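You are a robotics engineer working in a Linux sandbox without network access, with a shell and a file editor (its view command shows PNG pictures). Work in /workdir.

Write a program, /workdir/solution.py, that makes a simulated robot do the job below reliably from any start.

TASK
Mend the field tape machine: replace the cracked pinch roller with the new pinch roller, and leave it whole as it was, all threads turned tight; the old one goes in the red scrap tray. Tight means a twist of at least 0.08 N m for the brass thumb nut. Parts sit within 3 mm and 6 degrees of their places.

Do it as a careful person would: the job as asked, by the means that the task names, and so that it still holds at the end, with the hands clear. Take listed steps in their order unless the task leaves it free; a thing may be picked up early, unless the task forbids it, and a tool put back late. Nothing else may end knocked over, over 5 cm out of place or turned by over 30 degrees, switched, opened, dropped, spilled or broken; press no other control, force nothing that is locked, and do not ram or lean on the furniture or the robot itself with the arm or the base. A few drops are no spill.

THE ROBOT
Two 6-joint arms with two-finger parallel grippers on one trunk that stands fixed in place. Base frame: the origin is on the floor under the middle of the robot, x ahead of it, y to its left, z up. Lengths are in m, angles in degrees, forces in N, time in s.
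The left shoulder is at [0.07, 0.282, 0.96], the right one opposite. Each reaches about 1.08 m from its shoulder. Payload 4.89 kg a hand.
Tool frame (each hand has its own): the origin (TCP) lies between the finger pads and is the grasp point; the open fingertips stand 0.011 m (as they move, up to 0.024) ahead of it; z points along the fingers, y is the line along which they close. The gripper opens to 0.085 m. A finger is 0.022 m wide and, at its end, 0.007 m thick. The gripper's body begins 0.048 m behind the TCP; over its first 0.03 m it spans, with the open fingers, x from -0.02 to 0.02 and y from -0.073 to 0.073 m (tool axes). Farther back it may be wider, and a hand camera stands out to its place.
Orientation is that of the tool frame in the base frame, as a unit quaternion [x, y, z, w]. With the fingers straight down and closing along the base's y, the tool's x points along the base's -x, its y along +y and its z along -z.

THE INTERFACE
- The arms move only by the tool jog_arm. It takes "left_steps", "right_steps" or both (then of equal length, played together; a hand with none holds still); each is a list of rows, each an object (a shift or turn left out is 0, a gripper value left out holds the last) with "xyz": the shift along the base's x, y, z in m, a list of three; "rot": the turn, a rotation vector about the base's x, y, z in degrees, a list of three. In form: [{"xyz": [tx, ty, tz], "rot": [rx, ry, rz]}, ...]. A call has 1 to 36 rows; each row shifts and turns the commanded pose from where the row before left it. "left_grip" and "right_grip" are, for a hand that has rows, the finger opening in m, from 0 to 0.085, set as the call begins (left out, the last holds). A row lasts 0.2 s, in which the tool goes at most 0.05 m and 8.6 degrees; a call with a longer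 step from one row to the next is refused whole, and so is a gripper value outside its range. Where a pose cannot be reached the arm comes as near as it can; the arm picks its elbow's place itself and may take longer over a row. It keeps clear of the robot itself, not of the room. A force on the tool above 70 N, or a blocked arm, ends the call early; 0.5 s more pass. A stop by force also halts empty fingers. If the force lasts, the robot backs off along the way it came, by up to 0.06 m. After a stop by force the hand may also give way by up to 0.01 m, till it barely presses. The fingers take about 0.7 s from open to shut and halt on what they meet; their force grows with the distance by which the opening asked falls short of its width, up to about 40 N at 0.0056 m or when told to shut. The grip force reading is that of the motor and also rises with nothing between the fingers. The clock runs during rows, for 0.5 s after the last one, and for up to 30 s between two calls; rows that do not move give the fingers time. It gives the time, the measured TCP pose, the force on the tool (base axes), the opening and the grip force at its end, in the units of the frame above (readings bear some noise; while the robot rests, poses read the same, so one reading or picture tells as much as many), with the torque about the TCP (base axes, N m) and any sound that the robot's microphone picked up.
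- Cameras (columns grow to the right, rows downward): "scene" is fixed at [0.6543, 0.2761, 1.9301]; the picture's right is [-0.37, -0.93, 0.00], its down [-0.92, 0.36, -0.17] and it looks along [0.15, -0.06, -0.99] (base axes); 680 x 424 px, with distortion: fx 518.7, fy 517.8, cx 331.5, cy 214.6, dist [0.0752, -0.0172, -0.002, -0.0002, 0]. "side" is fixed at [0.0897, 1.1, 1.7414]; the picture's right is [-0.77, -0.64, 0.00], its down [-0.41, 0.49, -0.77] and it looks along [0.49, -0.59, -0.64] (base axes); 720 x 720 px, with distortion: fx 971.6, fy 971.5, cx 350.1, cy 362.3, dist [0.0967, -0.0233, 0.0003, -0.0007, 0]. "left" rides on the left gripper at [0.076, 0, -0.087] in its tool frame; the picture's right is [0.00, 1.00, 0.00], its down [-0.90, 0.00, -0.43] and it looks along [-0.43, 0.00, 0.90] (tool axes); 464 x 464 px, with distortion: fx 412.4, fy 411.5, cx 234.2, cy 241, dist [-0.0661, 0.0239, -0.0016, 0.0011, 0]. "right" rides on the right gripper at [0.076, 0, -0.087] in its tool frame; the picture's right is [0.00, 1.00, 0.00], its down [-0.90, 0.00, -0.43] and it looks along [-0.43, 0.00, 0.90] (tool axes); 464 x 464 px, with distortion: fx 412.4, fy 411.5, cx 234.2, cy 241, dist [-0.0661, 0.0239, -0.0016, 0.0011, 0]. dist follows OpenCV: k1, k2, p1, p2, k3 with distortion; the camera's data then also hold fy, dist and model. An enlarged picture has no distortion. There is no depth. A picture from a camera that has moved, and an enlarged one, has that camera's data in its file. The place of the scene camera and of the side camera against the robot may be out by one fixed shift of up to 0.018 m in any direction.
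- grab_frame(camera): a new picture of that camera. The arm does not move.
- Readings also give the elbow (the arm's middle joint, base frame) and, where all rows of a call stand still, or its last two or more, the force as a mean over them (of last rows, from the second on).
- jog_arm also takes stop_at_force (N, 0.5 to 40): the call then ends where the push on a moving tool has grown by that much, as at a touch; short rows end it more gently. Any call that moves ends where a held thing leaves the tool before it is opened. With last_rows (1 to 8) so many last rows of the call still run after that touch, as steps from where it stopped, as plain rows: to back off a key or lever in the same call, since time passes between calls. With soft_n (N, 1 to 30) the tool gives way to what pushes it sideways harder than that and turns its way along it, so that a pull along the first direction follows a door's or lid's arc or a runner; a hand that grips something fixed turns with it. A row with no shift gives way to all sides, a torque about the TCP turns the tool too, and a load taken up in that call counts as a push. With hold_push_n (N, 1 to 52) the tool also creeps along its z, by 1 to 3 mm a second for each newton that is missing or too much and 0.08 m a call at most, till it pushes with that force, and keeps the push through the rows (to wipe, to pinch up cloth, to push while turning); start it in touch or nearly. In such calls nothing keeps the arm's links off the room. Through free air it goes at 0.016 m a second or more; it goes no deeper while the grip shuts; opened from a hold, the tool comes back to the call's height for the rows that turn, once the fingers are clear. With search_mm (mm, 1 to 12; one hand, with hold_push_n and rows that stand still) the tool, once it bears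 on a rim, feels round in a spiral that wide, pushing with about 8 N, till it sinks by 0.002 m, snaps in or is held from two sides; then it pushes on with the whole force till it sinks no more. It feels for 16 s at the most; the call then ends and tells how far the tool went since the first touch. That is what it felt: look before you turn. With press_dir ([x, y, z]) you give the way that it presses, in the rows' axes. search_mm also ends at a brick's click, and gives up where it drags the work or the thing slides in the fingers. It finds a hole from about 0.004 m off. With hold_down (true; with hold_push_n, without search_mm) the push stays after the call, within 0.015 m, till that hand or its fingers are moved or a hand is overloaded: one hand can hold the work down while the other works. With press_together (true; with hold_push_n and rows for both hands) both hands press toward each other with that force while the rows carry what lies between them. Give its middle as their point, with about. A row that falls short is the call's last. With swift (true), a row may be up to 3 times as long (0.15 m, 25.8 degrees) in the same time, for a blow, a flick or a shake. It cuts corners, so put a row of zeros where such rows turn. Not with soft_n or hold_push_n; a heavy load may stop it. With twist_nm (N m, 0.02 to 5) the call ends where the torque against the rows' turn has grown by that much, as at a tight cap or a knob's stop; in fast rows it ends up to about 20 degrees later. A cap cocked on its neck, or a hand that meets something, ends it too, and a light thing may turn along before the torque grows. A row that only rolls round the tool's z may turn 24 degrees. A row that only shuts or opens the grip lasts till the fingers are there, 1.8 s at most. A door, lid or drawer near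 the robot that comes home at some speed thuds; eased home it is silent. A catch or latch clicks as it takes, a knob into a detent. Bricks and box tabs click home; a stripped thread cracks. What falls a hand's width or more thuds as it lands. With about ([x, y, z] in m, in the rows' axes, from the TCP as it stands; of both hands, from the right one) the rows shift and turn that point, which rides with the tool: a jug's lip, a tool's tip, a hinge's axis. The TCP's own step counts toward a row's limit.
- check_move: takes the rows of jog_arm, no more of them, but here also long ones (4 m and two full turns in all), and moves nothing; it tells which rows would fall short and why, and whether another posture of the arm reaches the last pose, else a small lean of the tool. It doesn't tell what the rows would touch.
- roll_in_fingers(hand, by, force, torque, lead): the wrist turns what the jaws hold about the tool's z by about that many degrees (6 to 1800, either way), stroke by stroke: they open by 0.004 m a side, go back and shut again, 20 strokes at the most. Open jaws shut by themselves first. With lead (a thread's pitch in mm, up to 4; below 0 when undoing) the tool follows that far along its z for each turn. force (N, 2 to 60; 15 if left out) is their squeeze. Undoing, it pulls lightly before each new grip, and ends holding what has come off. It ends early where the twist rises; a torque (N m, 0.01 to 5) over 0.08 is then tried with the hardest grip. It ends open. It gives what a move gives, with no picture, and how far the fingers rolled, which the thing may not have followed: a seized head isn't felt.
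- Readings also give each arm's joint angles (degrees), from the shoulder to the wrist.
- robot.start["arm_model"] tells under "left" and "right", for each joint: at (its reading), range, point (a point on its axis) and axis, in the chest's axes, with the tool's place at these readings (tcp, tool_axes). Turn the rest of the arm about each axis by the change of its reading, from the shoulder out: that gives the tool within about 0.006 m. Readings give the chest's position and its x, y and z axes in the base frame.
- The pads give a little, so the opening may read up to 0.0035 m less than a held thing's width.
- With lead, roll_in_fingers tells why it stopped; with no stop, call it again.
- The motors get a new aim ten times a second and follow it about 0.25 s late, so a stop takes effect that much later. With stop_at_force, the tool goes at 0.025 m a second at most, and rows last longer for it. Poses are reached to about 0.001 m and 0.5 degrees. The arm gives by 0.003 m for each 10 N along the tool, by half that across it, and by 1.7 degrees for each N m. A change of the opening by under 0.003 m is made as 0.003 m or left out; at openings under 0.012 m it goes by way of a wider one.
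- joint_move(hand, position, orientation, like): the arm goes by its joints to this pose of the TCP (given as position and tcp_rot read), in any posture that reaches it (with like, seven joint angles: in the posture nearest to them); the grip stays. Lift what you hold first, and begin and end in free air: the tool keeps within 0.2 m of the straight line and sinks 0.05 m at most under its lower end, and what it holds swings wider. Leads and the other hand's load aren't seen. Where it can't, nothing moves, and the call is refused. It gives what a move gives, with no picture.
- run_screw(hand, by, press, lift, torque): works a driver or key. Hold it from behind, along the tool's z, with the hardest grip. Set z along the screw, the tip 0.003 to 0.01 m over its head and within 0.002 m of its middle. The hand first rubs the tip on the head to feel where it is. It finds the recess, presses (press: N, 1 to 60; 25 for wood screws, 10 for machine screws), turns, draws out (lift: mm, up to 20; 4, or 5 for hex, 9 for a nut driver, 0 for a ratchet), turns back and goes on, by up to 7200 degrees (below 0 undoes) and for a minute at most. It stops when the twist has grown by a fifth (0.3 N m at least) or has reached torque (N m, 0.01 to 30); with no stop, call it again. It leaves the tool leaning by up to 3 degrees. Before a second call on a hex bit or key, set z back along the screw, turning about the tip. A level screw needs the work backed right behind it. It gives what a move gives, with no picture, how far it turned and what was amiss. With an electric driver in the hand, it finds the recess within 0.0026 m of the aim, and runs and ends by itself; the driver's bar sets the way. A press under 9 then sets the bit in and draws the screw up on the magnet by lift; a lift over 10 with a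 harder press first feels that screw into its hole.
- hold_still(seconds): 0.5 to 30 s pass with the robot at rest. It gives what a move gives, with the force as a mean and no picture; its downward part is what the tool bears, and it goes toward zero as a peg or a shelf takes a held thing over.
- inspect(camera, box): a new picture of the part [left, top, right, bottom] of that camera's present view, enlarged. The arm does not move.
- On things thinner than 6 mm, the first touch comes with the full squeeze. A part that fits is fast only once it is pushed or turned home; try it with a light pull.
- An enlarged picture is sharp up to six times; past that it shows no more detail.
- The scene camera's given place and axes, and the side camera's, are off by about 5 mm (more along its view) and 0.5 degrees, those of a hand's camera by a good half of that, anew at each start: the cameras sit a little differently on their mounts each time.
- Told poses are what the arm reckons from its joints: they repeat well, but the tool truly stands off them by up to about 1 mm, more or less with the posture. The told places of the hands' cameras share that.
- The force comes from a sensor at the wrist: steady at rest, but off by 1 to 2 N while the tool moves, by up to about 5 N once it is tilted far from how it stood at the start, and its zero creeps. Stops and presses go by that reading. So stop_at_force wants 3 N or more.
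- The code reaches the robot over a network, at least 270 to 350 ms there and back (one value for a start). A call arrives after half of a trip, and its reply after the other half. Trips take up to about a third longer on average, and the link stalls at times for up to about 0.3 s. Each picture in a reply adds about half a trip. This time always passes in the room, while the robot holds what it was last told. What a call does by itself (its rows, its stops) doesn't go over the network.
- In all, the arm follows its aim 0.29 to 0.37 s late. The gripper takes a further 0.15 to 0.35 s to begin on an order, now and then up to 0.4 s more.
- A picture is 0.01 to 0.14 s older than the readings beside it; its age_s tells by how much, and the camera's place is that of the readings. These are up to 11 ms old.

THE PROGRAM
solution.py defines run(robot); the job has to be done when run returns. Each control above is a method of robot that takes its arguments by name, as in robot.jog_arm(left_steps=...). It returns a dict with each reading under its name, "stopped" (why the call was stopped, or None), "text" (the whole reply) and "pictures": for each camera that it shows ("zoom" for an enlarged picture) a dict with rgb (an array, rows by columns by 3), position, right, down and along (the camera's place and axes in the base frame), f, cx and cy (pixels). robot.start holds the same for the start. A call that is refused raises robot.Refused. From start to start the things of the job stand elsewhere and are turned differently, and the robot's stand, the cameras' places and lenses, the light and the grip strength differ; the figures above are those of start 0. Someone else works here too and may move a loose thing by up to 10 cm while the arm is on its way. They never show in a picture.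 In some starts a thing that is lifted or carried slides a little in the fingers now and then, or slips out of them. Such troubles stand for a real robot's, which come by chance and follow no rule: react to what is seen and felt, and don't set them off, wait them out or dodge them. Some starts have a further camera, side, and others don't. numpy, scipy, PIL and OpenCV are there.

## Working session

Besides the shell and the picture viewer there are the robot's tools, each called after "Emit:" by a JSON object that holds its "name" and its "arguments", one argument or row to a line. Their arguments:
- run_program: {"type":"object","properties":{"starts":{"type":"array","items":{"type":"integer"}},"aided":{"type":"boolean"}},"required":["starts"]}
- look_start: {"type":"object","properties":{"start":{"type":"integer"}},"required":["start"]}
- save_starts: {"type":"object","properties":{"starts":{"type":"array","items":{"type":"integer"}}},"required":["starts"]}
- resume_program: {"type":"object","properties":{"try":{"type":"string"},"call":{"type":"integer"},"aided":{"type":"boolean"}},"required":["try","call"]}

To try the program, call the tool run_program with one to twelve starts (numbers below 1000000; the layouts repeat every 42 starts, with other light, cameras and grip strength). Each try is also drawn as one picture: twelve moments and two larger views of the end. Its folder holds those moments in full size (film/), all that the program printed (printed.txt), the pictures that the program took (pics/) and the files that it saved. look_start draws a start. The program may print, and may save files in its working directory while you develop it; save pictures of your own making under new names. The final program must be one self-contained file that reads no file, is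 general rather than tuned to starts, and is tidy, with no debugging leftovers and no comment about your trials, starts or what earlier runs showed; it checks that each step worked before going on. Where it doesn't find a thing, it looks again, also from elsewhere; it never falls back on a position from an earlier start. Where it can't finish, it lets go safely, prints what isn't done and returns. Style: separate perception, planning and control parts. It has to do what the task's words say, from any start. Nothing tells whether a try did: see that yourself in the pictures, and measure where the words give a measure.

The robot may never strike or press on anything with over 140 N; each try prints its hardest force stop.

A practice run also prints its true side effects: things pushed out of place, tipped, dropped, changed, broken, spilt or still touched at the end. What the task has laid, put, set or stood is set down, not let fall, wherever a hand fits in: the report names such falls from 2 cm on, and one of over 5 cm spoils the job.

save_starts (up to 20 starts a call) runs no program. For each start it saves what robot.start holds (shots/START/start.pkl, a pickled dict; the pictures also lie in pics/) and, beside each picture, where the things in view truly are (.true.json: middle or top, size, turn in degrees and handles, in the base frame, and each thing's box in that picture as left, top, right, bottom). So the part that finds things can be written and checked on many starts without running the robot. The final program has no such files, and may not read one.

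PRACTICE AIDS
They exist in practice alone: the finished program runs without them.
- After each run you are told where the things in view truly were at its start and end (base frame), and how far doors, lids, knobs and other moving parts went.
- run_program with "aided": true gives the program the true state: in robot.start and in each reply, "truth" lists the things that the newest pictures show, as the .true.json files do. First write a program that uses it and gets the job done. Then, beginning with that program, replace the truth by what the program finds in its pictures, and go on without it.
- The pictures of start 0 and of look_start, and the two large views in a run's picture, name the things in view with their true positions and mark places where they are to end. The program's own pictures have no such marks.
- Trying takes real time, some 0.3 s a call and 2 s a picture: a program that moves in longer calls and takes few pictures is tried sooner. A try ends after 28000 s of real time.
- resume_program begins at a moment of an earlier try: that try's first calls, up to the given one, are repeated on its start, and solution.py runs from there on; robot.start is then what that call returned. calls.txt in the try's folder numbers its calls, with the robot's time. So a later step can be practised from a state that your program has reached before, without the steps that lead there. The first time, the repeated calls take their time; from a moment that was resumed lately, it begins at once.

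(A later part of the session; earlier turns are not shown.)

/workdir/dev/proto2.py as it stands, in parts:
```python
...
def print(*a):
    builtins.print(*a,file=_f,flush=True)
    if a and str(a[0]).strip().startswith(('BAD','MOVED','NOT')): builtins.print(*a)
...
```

View /workdir/dev/sheet025.png

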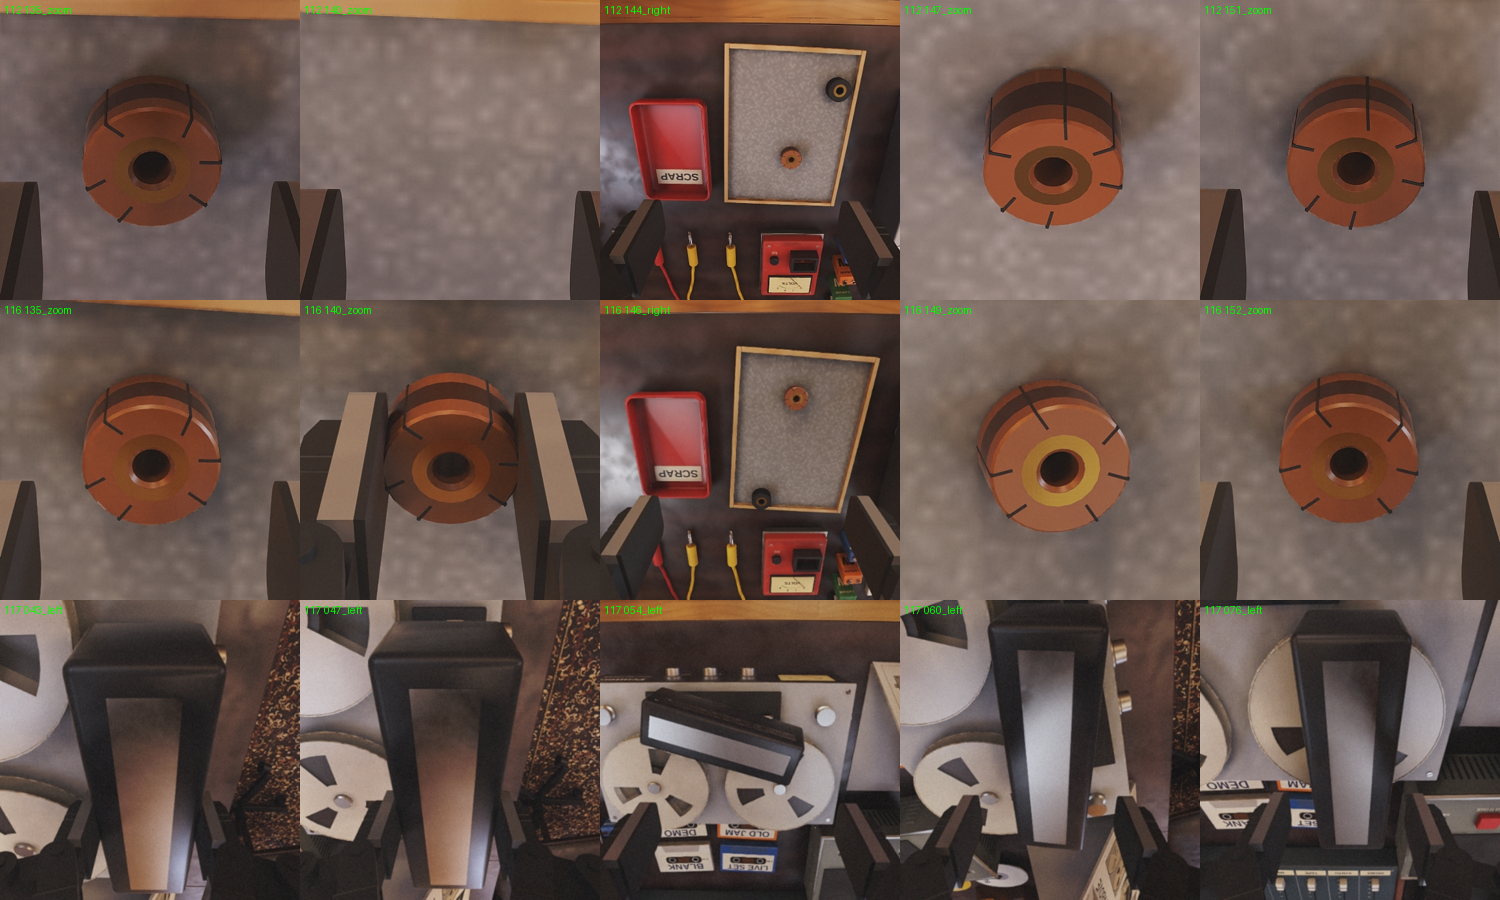

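Emit:
{"name": "run_program", "arguments": {
  "starts": [120,121,122,123,124,125,126,127,128,129,130,131]
}}

```text
start 120: the program ran to its end; ended at 950 s after 264 calls; force stops 0; side effects: none; picture: runs/026_start120/film.png
truly, at the start (base frame, m): new pinch roller middle [0.889, -0.205, 0.768], turned 33.0 degrees; head cover middle [0.761, 0.105, 0.853], turned -90.0 degrees; red scrap tray top [0.815, -0.31, 0.759], turned -90.0 degrees; red scrap tray middle [0.815, -0.31, 0.767], turned -90.0 degrees; plectrum middle [0.754, -0.579, 0.76], turned -142.0 degrees; pick dish middle [0.77, -0.58, 0.765], turned 0.0 degrees; plectrum middle [0.785, -0.575, 0.76], turned -142.0 degrees; spare roller tray middle [0.808, -0.171, 0.761], turned -92.0 degrees; lead tester test button middle [0.972, -0.525, 0.8], slid to -0.0 (shut 0.0, open 0.004); jack plug middle [0.979, -0.36, 0.762], turned 88.0 degrees; jack plug middle [0.979, -0.42, 0.762], turned -89.0 degrees; jack plug middle [0.979, -0.305, 0.762], turned -89.0 degrees; battery tester test button middle [0.974, -0.181, 0.79], slid to -0.0 (shut 0.0, open 0.004); jack plug middle [0.979, -0.245, 0.762], turned 88.0 degrees; lead tester middle [1.0, -0.525, 0.785], turned -90.0 degrees
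truly, at the end (base frame, m): new pinch roller middle [0.758, 0.069, 0.844], turned 34.0 degrees; roller collar middle [0.758, 0.069, 0.855], turned -89.0 degrees; brass thumb nut middle [0.758, 0.069, 0.864], turned 167.0 degrees; head cover middle [0.761, 0.105, 0.853], turned -90.0 degrees; cracked pinch roller middle [0.812, -0.308, 0.766], turned -89.0 degrees; red scrap tray top [0.815, -0.31, 0.759], turned -90.0 degrees; tape machine leaflet middle [0.82, 0.496, 0.888], turned -90.0 degrees
truly, parts that move: lead tester test button slides from 0 (shut) to 4 (open) mm: -0 at the start, -0 to -0 on the way, -0 at the end; battery tester test button slides from 0 (shut) to 4 (open) mm: -0 at the start, -0 to -0 on the way, -0 at the end; tape eraser erase button slides from 0 (shut) to 4 (open) mm: -0 at the start, -0 to -0 on the way, -0 at the end; mixer synth fader slides from 0 (shut) to 75 (open) mm: -0 at the start, -0 to -0 on the way, -0 at the end; mixer drums fader slides from 0 (shut) to 75 (open) mm: -0 at the start, -0 to -0 on the way, -0 at the end; mixer tape fader slides from 0 (shut) to 75 (open) mm: -0 at the start, -0 to -0 on the way, -0 at the end
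The head cover is not where it should be; looking for it.
The head cover is not where it should be; looking for it.
The new pinch roller is fitted, the machine is whole and the cracked roller is in the scrap tray.

start 121: the program ran to its end; ended at 855 s after 221 calls; force stops 0; side effects: none; picture: runs/026_start121/film.png
truly, at the start (base frame, m): new pinch roller middle [0.804, -0.008, 0.768], turned 106.0 degrees; head cover middle [0.761, 0.305, 0.853], turned -90.0 degrees; red scrap tray top [0.815, -0.11, 0.759], turned -90.0 degrees; field tape machine middle [0.819, 0.305, 0.811], turned -90.0 degrees; tape machine leaflet middle [0.826, 0.691, 0.888], turned -90.0 degrees; tape eraser erase button middle [0.978, 0.52, 0.83], slid to -0.0 (shut 0.0, open 0.004); red scrap tray middle [0.815, -0.11, 0.767], turned -90.0 degrees
truly, at the end (base frame, m): new pinch roller middle [0.757, 0.269, 0.844], turned 15.0 degrees; roller collar middle [0.758, 0.269, 0.855], turned -90.0 degrees; brass thumb nut middle [0.758, 0.269, 0.864], turned -141.0 degrees; head cover middle [0.761, 0.305, 0.853], turned -90.0 degrees; cracked pinch roller middle [0.81, -0.107, 0.766], turned -90.0 degrees; red scrap tray top [0.815, -0.11, 0.759], turned -90.0 degrees; field tape machine middle [0.819, 0.305, 0.811], turned -90.0 degrees; plectrum middle [0.754, -0.379, 0.76], turned -142.0 degrees; pick dish middle [0.77, -0.38, 0.765], turned 0.0 degrees; plectrum middle [0.785, -0.375, 0.76], turned -142.0 degrees
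truly, parts that move: tape eraser erase button slides from 0 (shut) to 4 (open) mm: -0 at the start, -0 to -0 on the way, -0 at the end; battery tester test button slides from 0 (shut) to 4 (open) mm: -0 at the start, -0 to -0 on the way, -0 at the end; mixer synth fader slides from 0 (shut) to 75 (open) mm: -0 at the start, -0 to -0 on the way, -0 at the end; mixer drums fader slides from 0 (shut) to 75 (open) mm: -0 at the start, -0 to -0 on the way, -0 at the end; mixer tape fader slides from 0 (shut) to 75 (open) mm: -0 at the start, -0 to -0 on the way, -0 at the end; lead tester test button slides from 0 (shut) to 4 (open) mm: -0 at the start, -0 to -0 on the way, -0 at the end
The new pinch roller is fitted, the machine is whole and the cracked roller is in the scrap tray.

start 122: the program ran to its end; ended at 898 s after 235 calls; force stops 0; side effects: none; picture: runs/026_start122/film.png
truly, at the start (base frame, m): new pinch roller middle [0.792, 0.097, 0.768], turned -102.0 degrees; head cover middle [0.761, 0.305, 0.853], turned -90.0 degrees; red scrap tray top [0.815, -0.11, 0.759], turned -90.0 degrees; tape machine leaflet middle [0.82, 0.699, 0.888], turned -88.0 degrees
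truly, at the end (base frame, m): new pinch roller middle [0.758, 0.27, 0.844], turned -28.0 degrees; roller collar middle [0.758, 0.27, 0.855], turned -90.0 degrees; brass thumb nut middle [0.758, 0.269, 0.864], turned -141.0 degrees; head cover middle [0.761, 0.305, 0.853], turned -90.0 degrees; cracked pinch roller middle [0.813, -0.107, 0.766], turned -90.0 degrees; red scrap tray top [0.815, -0.11, 0.759], turned -90.0 degrees; field tape machine middle [0.819, 0.305, 0.811], turned -90.0 degrees; plectrum middle [0.754, -0.379, 0.76], turned -142.0 degrees; pick dish middle [0.77, -0.38, 0.765], turned 0.0 degrees; plectrum middle [0.785, -0.375, 0.76], turned -142.0 degrees
truly, parts that move: tape eraser erase button slides from 0 (shut) to 4 (open) mm: -0 at the start, -0 to -0 on the way, -0 at the end; battery tester test button slides from 0 (shut) to 4 (open) mm: -0 at the start, -0 to -0 on the way, -0 at the end; mixer synth fader slides from 0 (shut) to 75 (open) mm: -0 at the start, -0 to -0 on the way, -0 at the end; mixer drums fader slides from 0 (shut) to 75 (open) mm: -0 at the start, -0 to -0 on the way, -0 at the end; mixer tape fader slides from 0 (shut) to 75 (open) mm: -0 at the start, -0 to -0 on the way, -0 at the end; lead tester test button slides from 0 (shut) to 4 (open) mm: -0 at the start, -0 to -0 on the way, -0 at the end
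The head cover is not where it should be; looking for it.
The new pinch roller is fitted, the machine is whole and the cracked roller is in the scrap tray.

start 123: the program ran to its end; ended at 866 s after 221 calls; force stops 0; side effects: none; picture: runs/026_start123/film.png
truly, at the start (base frame, m): new pinch roller middle [0.87, -0.014, 0.768], turned -166.0 degrees; head cover middle [0.811, 0.205, 0.853], turned -90.0 degrees; red scrap tray top [0.865, -0.21, 0.759], turned -90.0 degrees; field tape machine middle [0.869, 0.205, 0.811], turned -90.0 degrees
truly, at the end (base frame, m): new pinch roller middle [0.808, 0.17, 0.844], turned -107.0 degrees; roller collar middle [0.808, 0.169, 0.855], turned -90.0 degrees; brass thumb nut middle [0.808, 0.169, 0.864], turned -177.0 degrees; head cover middle [0.811, 0.205, 0.853], turned -90.0 degrees; cracked pinch roller middle [0.861, -0.209, 0.766], turned -90.0 degrees; red scrap tray top [0.865, -0.21, 0.759], turned -90.0 degrees
truly, parts that move: battery tester test button slides from 0 (shut) to 4 (open) mm: -0 at the start, -0 to -0 on the way, -0 at the end; tape eraser erase button slides from 0 (shut) to 4 (open) mm: -0 at the start, -0 to -0 on the way, -0 at the end; mixer synth fader slides from 0 (shut) to 75 (open) mm: -0 at the start, -0 to -0 on the way, -0 at the end; mixer drums fader slides from 0 (shut) to 75 (open) mm: -0 at the start, -0 to -0 on the way, -0 at the end; mixer tape fader slides from 0 (shut) to 75 (open) mm: -0 at the start, -0 to -0 on the way, -0 at the end; lead tester test button slides from 0 (shut) to 4 (open) mm: -0 at the start, -0 to -0 on the way, -0 at the end
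The new pinch roller is fitted, the machine is whole and the cracked roller is in the scrap tray.

start 124: the program ran to its end; ended at 844 s after 220 calls; force stops 0; side effects: none; picture: runs/026_start124/film.png
truly, at the start (base frame, m): new pinch roller middle [0.861, -0.12, 0.768], turned 79.0 degrees; head cover middle [0.811, 0.155, 0.853], turned -90.0 degrees; red scrap tray top [0.865, -0.26, 0.759], turned -90.0 degrees; red scrap tray middle [0.865, -0.26, 0.767], turned -90.0 degrees; plectrum middle [0.804, -0.529, 0.76], turned -142.0 degrees; pick dish middle [0.82, -0.53, 0.765], turned 0.0 degrees; plectrum middle [0.835, -0.525, 0.76], turned -142.0 degrees; spare roller tray middle [0.867, -0.114, 0.761], turned -87.0 degrees
truly, at the end (base frame, m): new pinch roller middle [0.808, 0.119, 0.844], turned 94.0 degrees; roller collar middle [0.808, 0.119, 0.855], turned -90.0 degrees; brass thumb nut middle [0.808, 0.119, 0.864], turned -172.0 degrees; head cover middle [0.811, 0.155, 0.853], turned -90.0 degrees; cracked pinch roller middle [0.863, -0.258, 0.766], turned -91.0 degrees; red scrap tray top [0.865, -0.26, 0.759], turned -90.0 degrees; tape machine leaflet middle [0.842, 0.549, 0.888], turned -93.0 degrees
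truly, parts that move: tape eraser erase button slides from 0 (shut) to 4 (open) mm: -0 at the start, -0 to -0 on the way, -0 at the end; battery tester test button slides from 0 (shut) to 4 (open) mm: -0 at the start, -0 to -0 on the way, -0 at the end; mixer synth fader slides from 0 (shut) to 75 (open) mm: -0 at the start, -0 to -0 on the way, -0 at the end; mixer drums fader slides from 0 (shut) to 75 (open) mm: -0 at the start, -0 to -0 on the way, -0 at the end; mixer tape fader slides from 0 (shut) to 75 (open) mm: -0 at the start, -0 to -0 on the way, -0 at the end; lead tester test button slides from 0 (shut) to 4 (open) mm: -0 at the start, -0 to -0 on the way, -0 at the end
The new pinch roller is fitted, the machine is whole and the cracked roller is in the scrap tray.

start 125: the program ran to its end; ended at 837 s after 221 calls; force stops 0; side effects: none; picture: runs/026_start125/film.png
truly, at the start (base frame, m): new pinch roller middle [0.829, -0.057, 0.768], turned 78.0 degrees; head cover middle [0.811, 0.255, 0.853], turned -90.0 degrees; red scrap tray top [0.865, -0.16, 0.759], turned -90.0 degrees
truly, at the end (base frame, m): new pinch roller middle [0.808, 0.219, 0.844], turned 138.0 degrees; roller collar middle [0.809, 0.219, 0.855], turned -90.0 degrees; brass thumb nut middle [0.808, 0.219, 0.864], turned -142.0 degrees; head cover middle [0.811, 0.255, 0.853], turned -90.0 degrees; cracked pinch roller middle [0.864, -0.157, 0.766], turned -90.0 degrees; red scrap tray top [0.865, -0.16, 0.759], turned -90.0 degrees
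truly, parts that move: tape eraser erase button slides from 0 (shut) to 4 (open) mm: -0 at the start, -0 to -0 on the way, -0 at the end; battery tester test button slides from 0 (shut) to 4 (open) mm: -0 at the start, -0 to -0 on the way, -0 at the end; mixer synth fader slides from 0 (shut) to 75 (open) mm: -0 at the start, -0 to -0 on the way, -0 at the end; mixer drums fader slides from 0 (shut) to 75 (open) mm: -0 at the start, -0 to -0 on the way, -0 at the end; mixer tape fader slides from 0 (shut) to 75 (open) mm: -0 at the start, -0 to -0 on the way, -0 at the end; lead tester test button slides from 0 (shut) to 4 (open) mm: -0 at the start, -0 to -0 on the way, -0 at the end
The new pinch roller is fitted, the machine is whole and the cracked roller is in the scrap tray.

start 126: the program ran to its end; ended at 852 s after 222 calls; force stops 0; side effects: none; picture: runs/026_start126/film.png
truly, at the start (base frame, m): new pinch roller middle [0.806, -0.063, 0.768], turned -49.0 degrees; head cover middle [0.811, 0.205, 0.853], turned -90.0 degrees; red scrap tray top [0.865, -0.21, 0.759], turned -90.0 degrees; field tape machine middle [0.869, 0.205, 0.811], turned -90.0 degrees; spare roller tray middle [0.849, -0.066, 0.761], turned -84.0 degrees; red scrap tray middle [0.865, -0.21, 0.767], turned -90.0 degrees; tape machine leaflet middle [0.852, 0.594, 0.888], turned -93.0 degrees
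truly, at the end (base frame, m): new pinch roller middle [0.808, 0.169, 0.844], turned -48.0 degrees; roller collar middle [0.807, 0.169, 0.855], turned -89.0 degrees; brass thumb nut middle [0.808, 0.169, 0.864], turned -173.0 degrees; head cover middle [0.811, 0.205, 0.853], turned -90.0 degrees; cracked pinch roller middle [0.861, -0.206, 0.766], turned -75.0 degrees; red scrap tray top [0.865, -0.21, 0.759], turned -90.0 degrees
truly, parts that move: tape eraser erase button slides from 0 (shut) to 4 (open) mm: -0 at the start, -0 to -0 on the way, -0 at the end; battery tester test button slides from 0 (shut) to 4 (open) mm: -0 at the start, -0 to -0 on the way, -0 at the end; mixer synth fader slides from 0 (shut) to 75 (open) mm: -0 at the start, -0 to -0 on the way, -0 at the end; mixer drums fader slides from 0 (shut) to 75 (open) mm: -0 at the start, -0 to -0 on the way, -0 at the end; mixer tape fader slides from 0 (shut) to 75 (open) mm: -0 at the start, -0 to -0 on the way, -0 at the end; lead tester test button slides from 0 (shut) to 4 (open) mm: -0 at the start, -0 to -0 on the way, -0 at the end
The new pinch roller is fitted, the machine is whole and the cracked roller is in the scrap tray.

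start 127: the program ran to its end; ended at 851 s after 222 calls; force stops 0; side effects: none; picture: runs/026_start127/film.png
truly, at the start (base frame, m): new pinch roller middle [0.763, -0.11, 0.768], turned -128.0 degrees; head cover middle [0.761, 0.205, 0.853], turned -90.0 degrees; red scrap tray top [0.815, -0.21, 0.759], turned -90.0 degrees; tape machine leaflet middle [0.817, 0.602, 0.888], turned -91.0 degrees; field tape machine middle [0.819, 0.205, 0.811], turned -90.0 degrees; tape eraser erase button middle [0.978, 0.42, 0.83], slid to -0.0 (shut 0.0, open 0.004); red scrap tray middle [0.815, -0.21, 0.767], turned -90.0 degrees; spare roller tray middle [0.803, -0.062, 0.761], turned -89.0 degrees; tape eraser middle [1.03, 0.42, 0.791], turned -90.0 degrees; cassette middle [0.97, 0.24, 0.761], turned -94.0 degrees
truly, at the end (base frame, m): new pinch roller middle [0.758, 0.169, 0.844], turned -45.0 degrees; roller collar middle [0.758, 0.169, 0.855], turned -91.0 degrees; brass thumb nut middle [0.758, 0.169, 0.864], turned -172.0 degrees; head cover middle [0.761, 0.205, 0.853], turned -90.0 degrees; cracked pinch roller middle [0.815, -0.207, 0.766], turned -90.0 degrees; red scrap tray top [0.815, -0.21, 0.759], turned -90.0 degrees; field tape machine middle [0.819, 0.205, 0.811], turned -90.0 degrees; plectrum middle [0.754, -0.479, 0.76], turned -142.0 degrees; pick dish middle [0.77, -0.48, 0.765], turned 0.0 degrees; plectrum middle [0.785, -0.475, 0.76], turned -142.0 degrees
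truly, parts that move: tape eraser erase button slides from 0 (shut) to 4 (open) mm: -0 at the start, -0 to -0 on the way, -0 at the end; battery tester test button slides from 0 (shut) to 4 (open) mm: -0 at the start, -0 to -0 on the way, -0 at the end; mixer tape fader slides from 0 (shut) to 75 (open) mm: -0 at the start, -0 to -0 on the way, -0 at the end; mixer synth fader slides from 0 (shut) to 75 (open) mm: -0 at the start, -0 to -0 on the way, -0 at the end; mixer drums fader slides from 0 (shut) to 75 (open) mm: -0 at the start, -0 to -0 on the way, -0 at the end; lead tester test button slides from 0 (shut) to 4 (open) mm: -0 at the start, -0 to -0 on the way, -0 at the end
The new pinch roller is fitted, the machine is whole and the cracked roller is in the scrap tray.

start 128: the program ran to its end; ended at 865 s after 234 calls; force stops 0; side effects: none; picture: runs/026_start128/film.png
truly, at the start (base frame, m): new pinch roller middle [0.938, -0.069, 0.768], turned -70.0 degrees; head cover middle [0.861, 0.255, 0.853], turned -90.0 degrees; red scrap tray top [0.915, -0.16, 0.759], turned -90.0 degrees
truly, at the end (base frame, m): new pinch roller middle [0.858, 0.219, 0.844], turned -144.0 degrees; roller collar middle [0.858, 0.219, 0.855], turned -90.0 degrees; brass thumb nut middle [0.858, 0.219, 0.864], turned -143.0 degrees; head cover middle [0.861, 0.255, 0.853], turned -90.0 degrees; cracked pinch roller middle [0.914, -0.157, 0.766], turned -90.0 degrees; red scrap tray top [0.915, -0.16, 0.759], turned -90.0 degrees
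truly, parts that move: tape eraser erase button slides from 0 (shut) to 4 (open) mm: -0 at the start, -0 to -0 on the way, -0 at the end; battery tester test button slides from 0 (shut) to 4 (open) mm: -0 at the start, -0 to -0 on the way, -0 at the end; mixer synth fader slides from 0 (shut) to 75 (open) mm: -0 at the start, -0 to -0 on the way, -0 at the end; mixer drums fader slides from 0 (shut) to 75 (open) mm: -0 at the start, -0 to -0 on the way, -0 at the end; mixer tape fader slides from 0 (shut) to 75 (open) mm: -0 at the start, -0 to -0 on the way, -0 at the end; lead tester test button slides from 0 (shut) to 4 (open) mm: -0 at the start, -0 to -0 on the way, -0 at the end
The new pinch roller is fitted, the machine is whole and the cracked roller is in the scrap tray.

start 129: the program ran to its end; ended at 837 s after 221 calls; force stops 0; side effects: none; picture: runs/026_start129/film.png
truly, at the start (base frame, m): new pinch roller middle [0.857, -0.046, 0.768], turned 155.0 degrees; head cover middle [0.811, 0.255, 0.853], turned -90.0 degrees; red scrap tray top [0.865, -0.16, 0.759], turned -90.0 degrees; field tape machine middle [0.869, 0.255, 0.811], turned -90.0 degrees; red scrap tray middle [0.865, -0.16, 0.767], turned -90.0 degrees
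truly, at the end (base frame, m): new pinch roller middle [0.808, 0.219, 0.844], turned -131.0 degrees; roller collar middle [0.808, 0.219, 0.855], turned -90.0 degrees; brass thumb nut middle [0.808, 0.219, 0.864], turned -142.0 degrees; head cover middle [0.811, 0.255, 0.853], turned -90.0 degrees; cracked pinch roller middle [0.864, -0.157, 0.766], turned -91.0 degrees; red scrap tray top [0.865, -0.16, 0.759], turned -90.0 degrees
truly, parts that move: tape eraser erase button slides from 0 (shut) to 4 (open) mm: -0 at the start, -0 to -0 on the way, -0 at the end; battery tester test button slides from 0 (shut) to 4 (open) mm: -0 at the start, -0 to -0 on the way, -0 at the end; mixer synth fader slides from 0 (shut) to 75 (open) mm: -0 at the start, -0 to -0 on the way, -0 at the end; mixer drums fader slides from 0 (shut) to 75 (open) mm: -0 at the start, -0 to -0 on the way, -0 at the end; mixer tape fader slides from 0 (shut) to 75 (open) mm: -0 at the start, -0 to -0 on the way, -0 at the end; lead tester test button slides from 0 (shut) to 4 (open) mm: -0 at the start, -0 to -0 on the way, -0 at the end
The new pinch roller is fitted, the machine is whole and the cracked roller is in the scrap tray.

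start 130: the program ran to its end; ended at 871 s after 236 calls; force stops 0; side effects: none; picture: runs/026_start130/film.png
truly, at the start (base frame, m): new pinch roller middle [0.829, -0.088, 0.768], turned -145.0 degrees; head cover middle [0.711, 0.205, 0.853], turned -90.0 degrees; red scrap tray top [0.765, -0.21, 0.759], turned -90.0 degrees; field tape machine middle [0.769, 0.205, 0.811], turned -90.0 degrees; tape machine leaflet middle [0.75, 0.606, 0.888], turned -93.0 degrees; red scrap tray middle [0.765, -0.21, 0.767], turned -90.0 degrees; spare roller tray middle [0.76, -0.059, 0.761], turned -91.0 degrees; tape eraser erase button middle [0.928, 0.42, 0.83], slid to -0.0 (shut 0.0, open 0.004); cassette middle [0.92, 0.24, 0.761], turned -94.0 degrees; battery tester test button middle [0.924, -0.081, 0.79], slid to -0.0 (shut 0.0, open 0.004); tape eraser middle [0.98, 0.42, 0.791], turned -90.0 degrees
truly, at the end (base frame, m): new pinch roller middle [0.708, 0.169, 0.844], turned -84.0 degrees; roller collar middle [0.708, 0.169, 0.855], turned -90.0 degrees; brass thumb nut middle [0.708, 0.169, 0.864], turned -179.0 degrees; head cover middle [0.711, 0.205, 0.853], turned -90.0 degrees; cracked pinch roller middle [0.762, -0.209, 0.766], turned -91.0 degrees; red scrap tray top [0.765, -0.21, 0.759], turned -90.0 degrees; field tape machine middle [0.769, 0.205, 0.811], turned -90.0 degrees; plectrum middle [0.704, -0.479, 0.76], turned -142.0 degrees; pick dish middle [0.72, -0.48, 0.765], turned 0.0 degrees; plectrum middle [0.735, -0.475, 0.76], turned -142.0 degrees; tape machine leaflet middle [0.75, 0.606, 0.888], turned -93.0 degrees
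truly, parts that move: tape eraser erase button slides from 0 (shut) to 4 (open) mm: -0 at the start, -0 to -0 on the way, -0 at the end; battery tester test button slides from 0 (shut) to 4 (open) mm: -0 at the start, -0 to -0 on the way, -0 at the end; mixer synth fader slides from 0 (shut) to 75 (open) mm: -0 at the start, -0 to -0 on the way, -0 at the end; mixer drums fader slides from 0 (shut) to 75 (open) mm: -0 at the start, -0 to -0 on the way, -0 at the end; mixer tape fader slides from 0 (shut) to 75 (open) mm: -0 at the start, -0 to -0 on the way, -0 at the end; lead tester test button slides from 0 (shut) to 4 (open) mm: -0 at the start, -0 to -0 on the way, -0 at the end
The new pinch roller is not where it should be; looking for it.
The new pinch roller is fitted, the machine is whole and the cracked roller is in the scrap tray.

start 131: the program ran to its end; ended at 862 s after 230 calls; force stops 0; side effects: none; picture: runs/026_start131/film.png
truly, at the start (base frame, m): new pinch roller middle [0.835, -0.07, 0.768], turned -140.0 degrees; head cover middle [0.811, 0.155, 0.853], turned -90.0 degrees; red scrap tray top [0.865, -0.26, 0.759], turned -90.0 degrees; field tape machine middle [0.869, 0.155, 0.811], turned -90.0 degrees; tape machine leaflet middle [0.862, 0.546, 0.888], turned -90.0 degrees
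truly, at the end (base frame, m): new pinch roller middle [0.808, 0.119, 0.844], turned -140.0 degrees; roller collar middle [0.808, 0.119, 0.855], turned -90.0 degrees; brass thumb nut middle [0.808, 0.119, 0.864], turned -176.0 degrees; head cover middle [0.811, 0.155, 0.853], turned -90.0 degrees; cracked pinch roller middle [0.863, -0.257, 0.766], turned -89.0 degrees; red scrap tray top [0.865, -0.26, 0.759], turned -90.0 degrees
truly, parts that move: tape eraser erase button slides from 0 (shut) to 4 (open) mm: -0 at the start, -0 to -0 on the way, -0 at the end; battery tester test button slides from 0 (shut) to 4 (open) mm: -0 at the start, -0 to -0 on the way, -0 at the end; mixer synth fader slides from 0 (shut) to 75 (open) mm: -0 at the start, -0 to -0 on the way, -0 at the end; mixer drums fader slides from 0 (shut) to 75 (open) mm: -0 at the start, -0 to -0 on the way, -0 at the end; mixer tape fader slides from 0 (shut) to 75 (open) mm: -0 at the start, -0 to -0 on the way, -0 at the end; lead tester test button slides from 0 (shut) to 4 (open) mm: -0 at the start, -0 to -0 on the way, -0 at the end
The new pinch roller is not where it should be; looking for it.
The new pinch roller is fitted, the machine is whole and the cracked roller is in the scrap tray.
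```

```bash
cd /workdir && cmp solution.py runs/026_start131/solution.py && cmp solution.py runs/025_start108/solution.py && echo same; python - <<'E'
from PIL import Image, ImageDraw
import glob, os
for s in (120,122,130,131):
    print(s,' '.join(os.path.basename(p)[:-4] for p in sorted(glob.glob(f'runs/026_start{s}/pics/*.png'))))
E
```

```text
same
120 000_left 000_right 000_scene 000_side 001_scene 005_left 008_left 011_left 020_right 023_right 026_right 029_right 032_right 033_zoom 039_left 044_left 048_left 055_left 056_left 060_left 069_left 075_left 076_left 080_left 087_left 090_left 096_left 098_zoom 101_zoom 104_zoom 113_zoom 122_zoom 129_zoom 131_zoom 136_zoom 140_zoom 145_zoom 147_zoom 153_zoom 156_zoom 161_zoom 164_zoom 169_zoom 173_zoom 179_zoom 181_zoom 186_zoom 189_right 193_zoom 198_zoom 200_zoom 205_zoom 209_zoom 214_zoom 216_zoom 223_zoom 226_zoom 231_zoom 233_zoom 240_zoom 242_zoom 247_zoom 249_zoom 255_zoom 257_zoom 265_zoom 267_zoom 274_zoom 276_zoom 282_zoom 285_left 292_left 294_left 299_left
122 000_left 000_right 000_scene 000_side 001_scene 005_left 008_left 011_left 020_right 024_right 027_right 030_right 033_right 034_zoom 040_left 045_left 049_left 056_left 057_left 061_left 064_left 071_left 074_left 080_left 082_zoom 085_zoom 088_zoom 097_zoom 106_zoom 113_zoom 115_zoom 120_zoom 123_zoom 128_zoom 130_zoom 136_zoom 139_zoom 144_zoom 147_zoom 152_zoom 156_zoom 162_zoom 164_zoom 169_zoom 173_right 176_zoom 181_zoom 184_zoom 190_zoom 193_zoom 199_zoom 201_zoom 207_zoom 209_zoom 215_zoom 217_zoom 223_zoom 225_zoom 232_zoom 234_zoom 241_zoom 243_zoom 249_zoom 253_left 259_left 261_left 266_left
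130 000_left 000_right 000_scene 000_side 001_scene 005_left 008_left 011_left 019_right 022_right 025_right 028_right 031_right 032_zoom 038_left 043_left 047_left 050_left 056_left 059_zoom 062_zoom 066_zoom 074_zoom 083_zoom 091_zoom 093_zoom 099_zoom 102_zoom 107_zoom 110_zoom 115_zoom 118_zoom 124_zoom 126_zoom 131_zoom 136_zoom 141_zoom 143_zoom 149_zoom 152_right 156_zoom 161_zoom 166_right 169_right 170_zoom 174_zoom 180_zoom 182_zoom 188_zoom 191_zoom 197_zoom 199_zoom 205_zoom 207_zoom 213_zoom 215_zoom 221_zoom 223_zoom 230_zoom 232_zoom 239_zoom 241_zoom 247_zoom 250_left 257_left 259_left 264_left
131 000_left 000_right 000_scene 000_side 001_scene 005_left 008_left 011_left 019_right 022_right 025_right 028_right 031_right 032_zoom 038_left 043_left 047_left 050_left 056_left 059_zoom 062_zoom 065_zoom 074_zoom 083_zoom 090_zoom 092_zoom 098_zoom 101_zoom 106_zoom 108_zoom 114_zoom 117_zoom 123_zoom 125_zoom 130_zoom 135_zoom 140_zoom 142_zoom 148_zoom 151_right 154_zoom 159_right 161_right 162_zoom 166_zoom 171_zoom 173_zoom 181_zoom 184_zoom 189_zoom 191_zoom 198_zoom 200_zoom 205_zoom 207_zoom 214_zoom 216_zoom 223_zoom 225_zoom 232_zoom 234_zoom 240_zoom 243_left 250_left 252_left 257_left
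```

View /workdir/runs/026_start120/film.png

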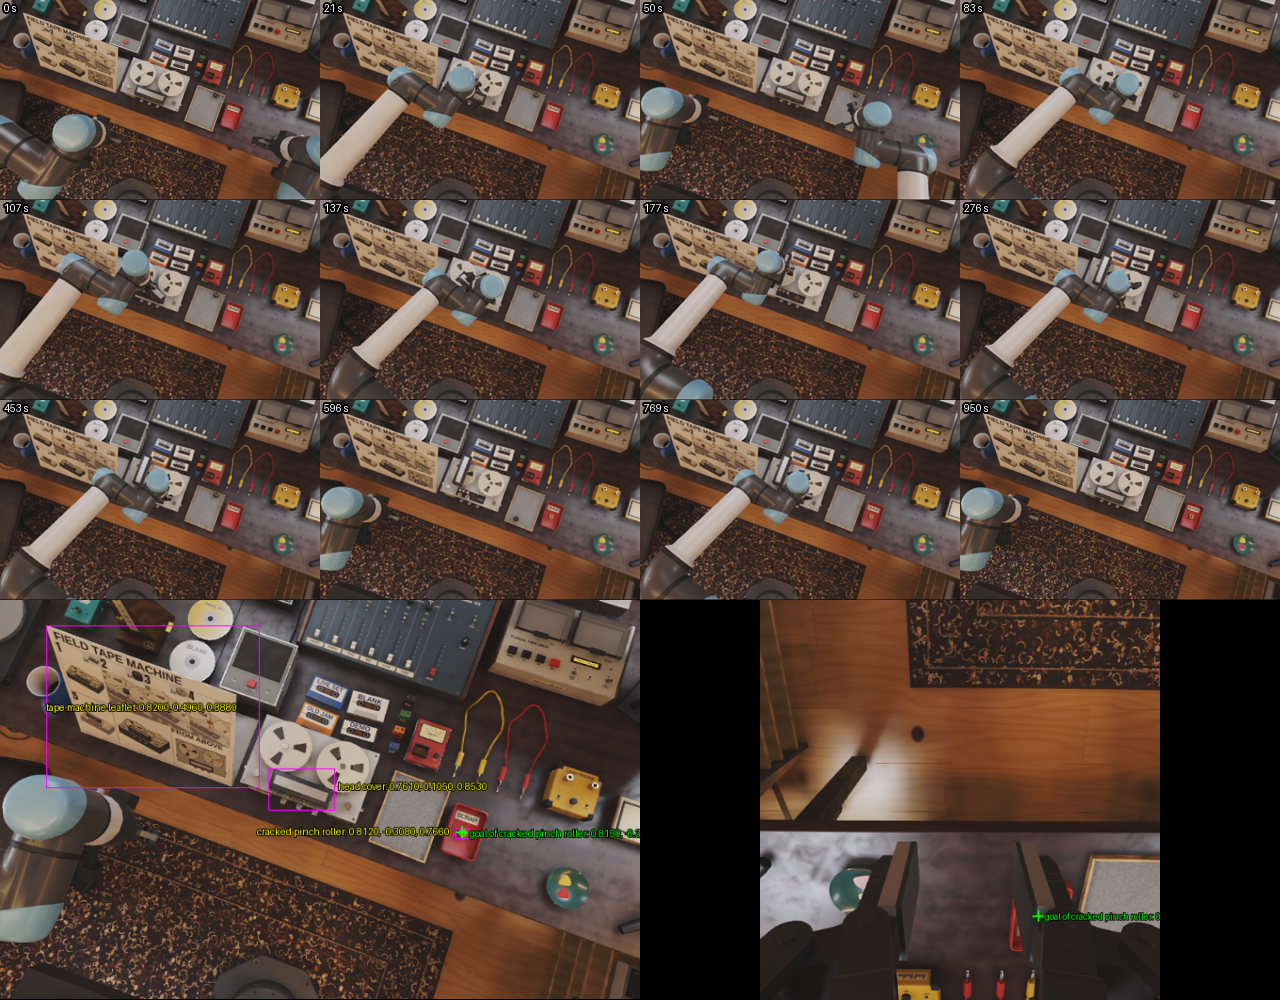

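```bash
cd /workdir && python - <<'E'
from PIL import Image, ImageDraw
rows={120:['048_left','055_left','069_left','075_left','096_left'],122:['045_left','049_left','056_left','064_left','080_left'],130:['152_right','156_zoom','161_zoom','166_right','170_zoom'],131:['031_right','151_right','154_zoom','159_right','162_zoom']}
W=290
sheet=Image.new('RGB',(5*W,4*W))
for r,(s,ns) in enumerate(rows.items()):
    for c,n in enumerate(ns):
        im=Image.open(f'runs/026_start{s}/pics/{n}.png').convert('RGB').resize((W,W))
        ImageDraw.Draw(im).text((4,4),f'{s} {n}',fill=(0,255,0))
        sheet.paste(im,(c*W,r*W))
sheet.save('dev/sheet026.png')
E
```

```text
(no output)
```

View /workdir/dev/sheet026.png

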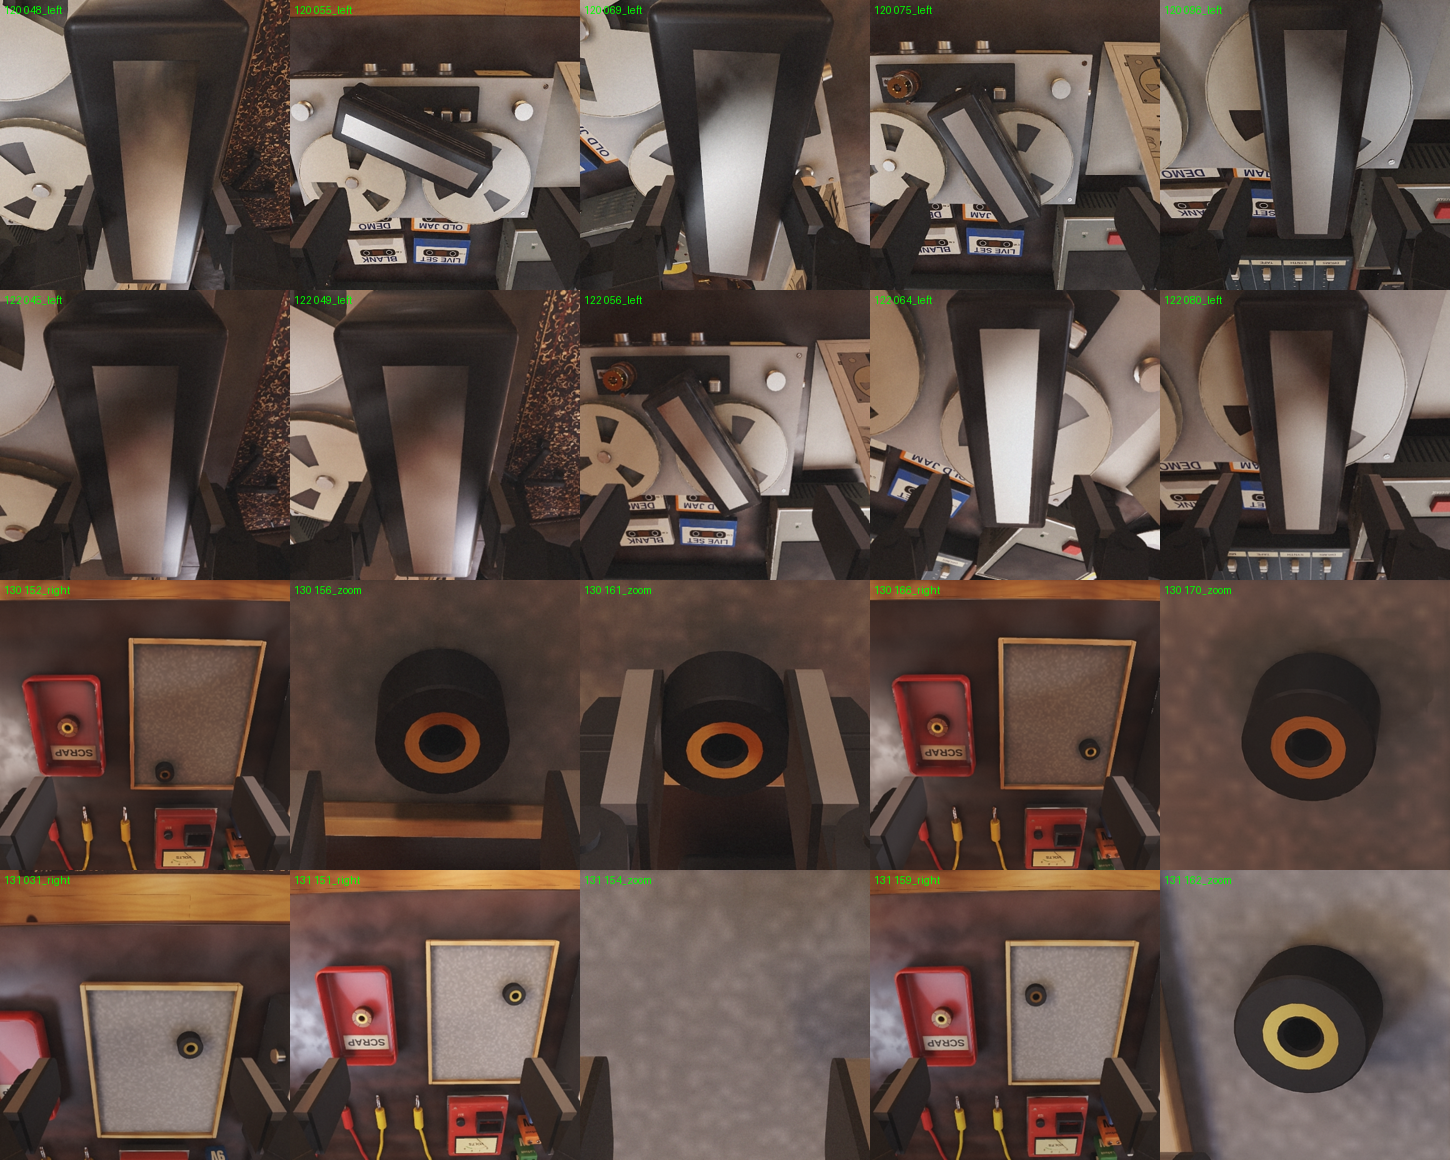

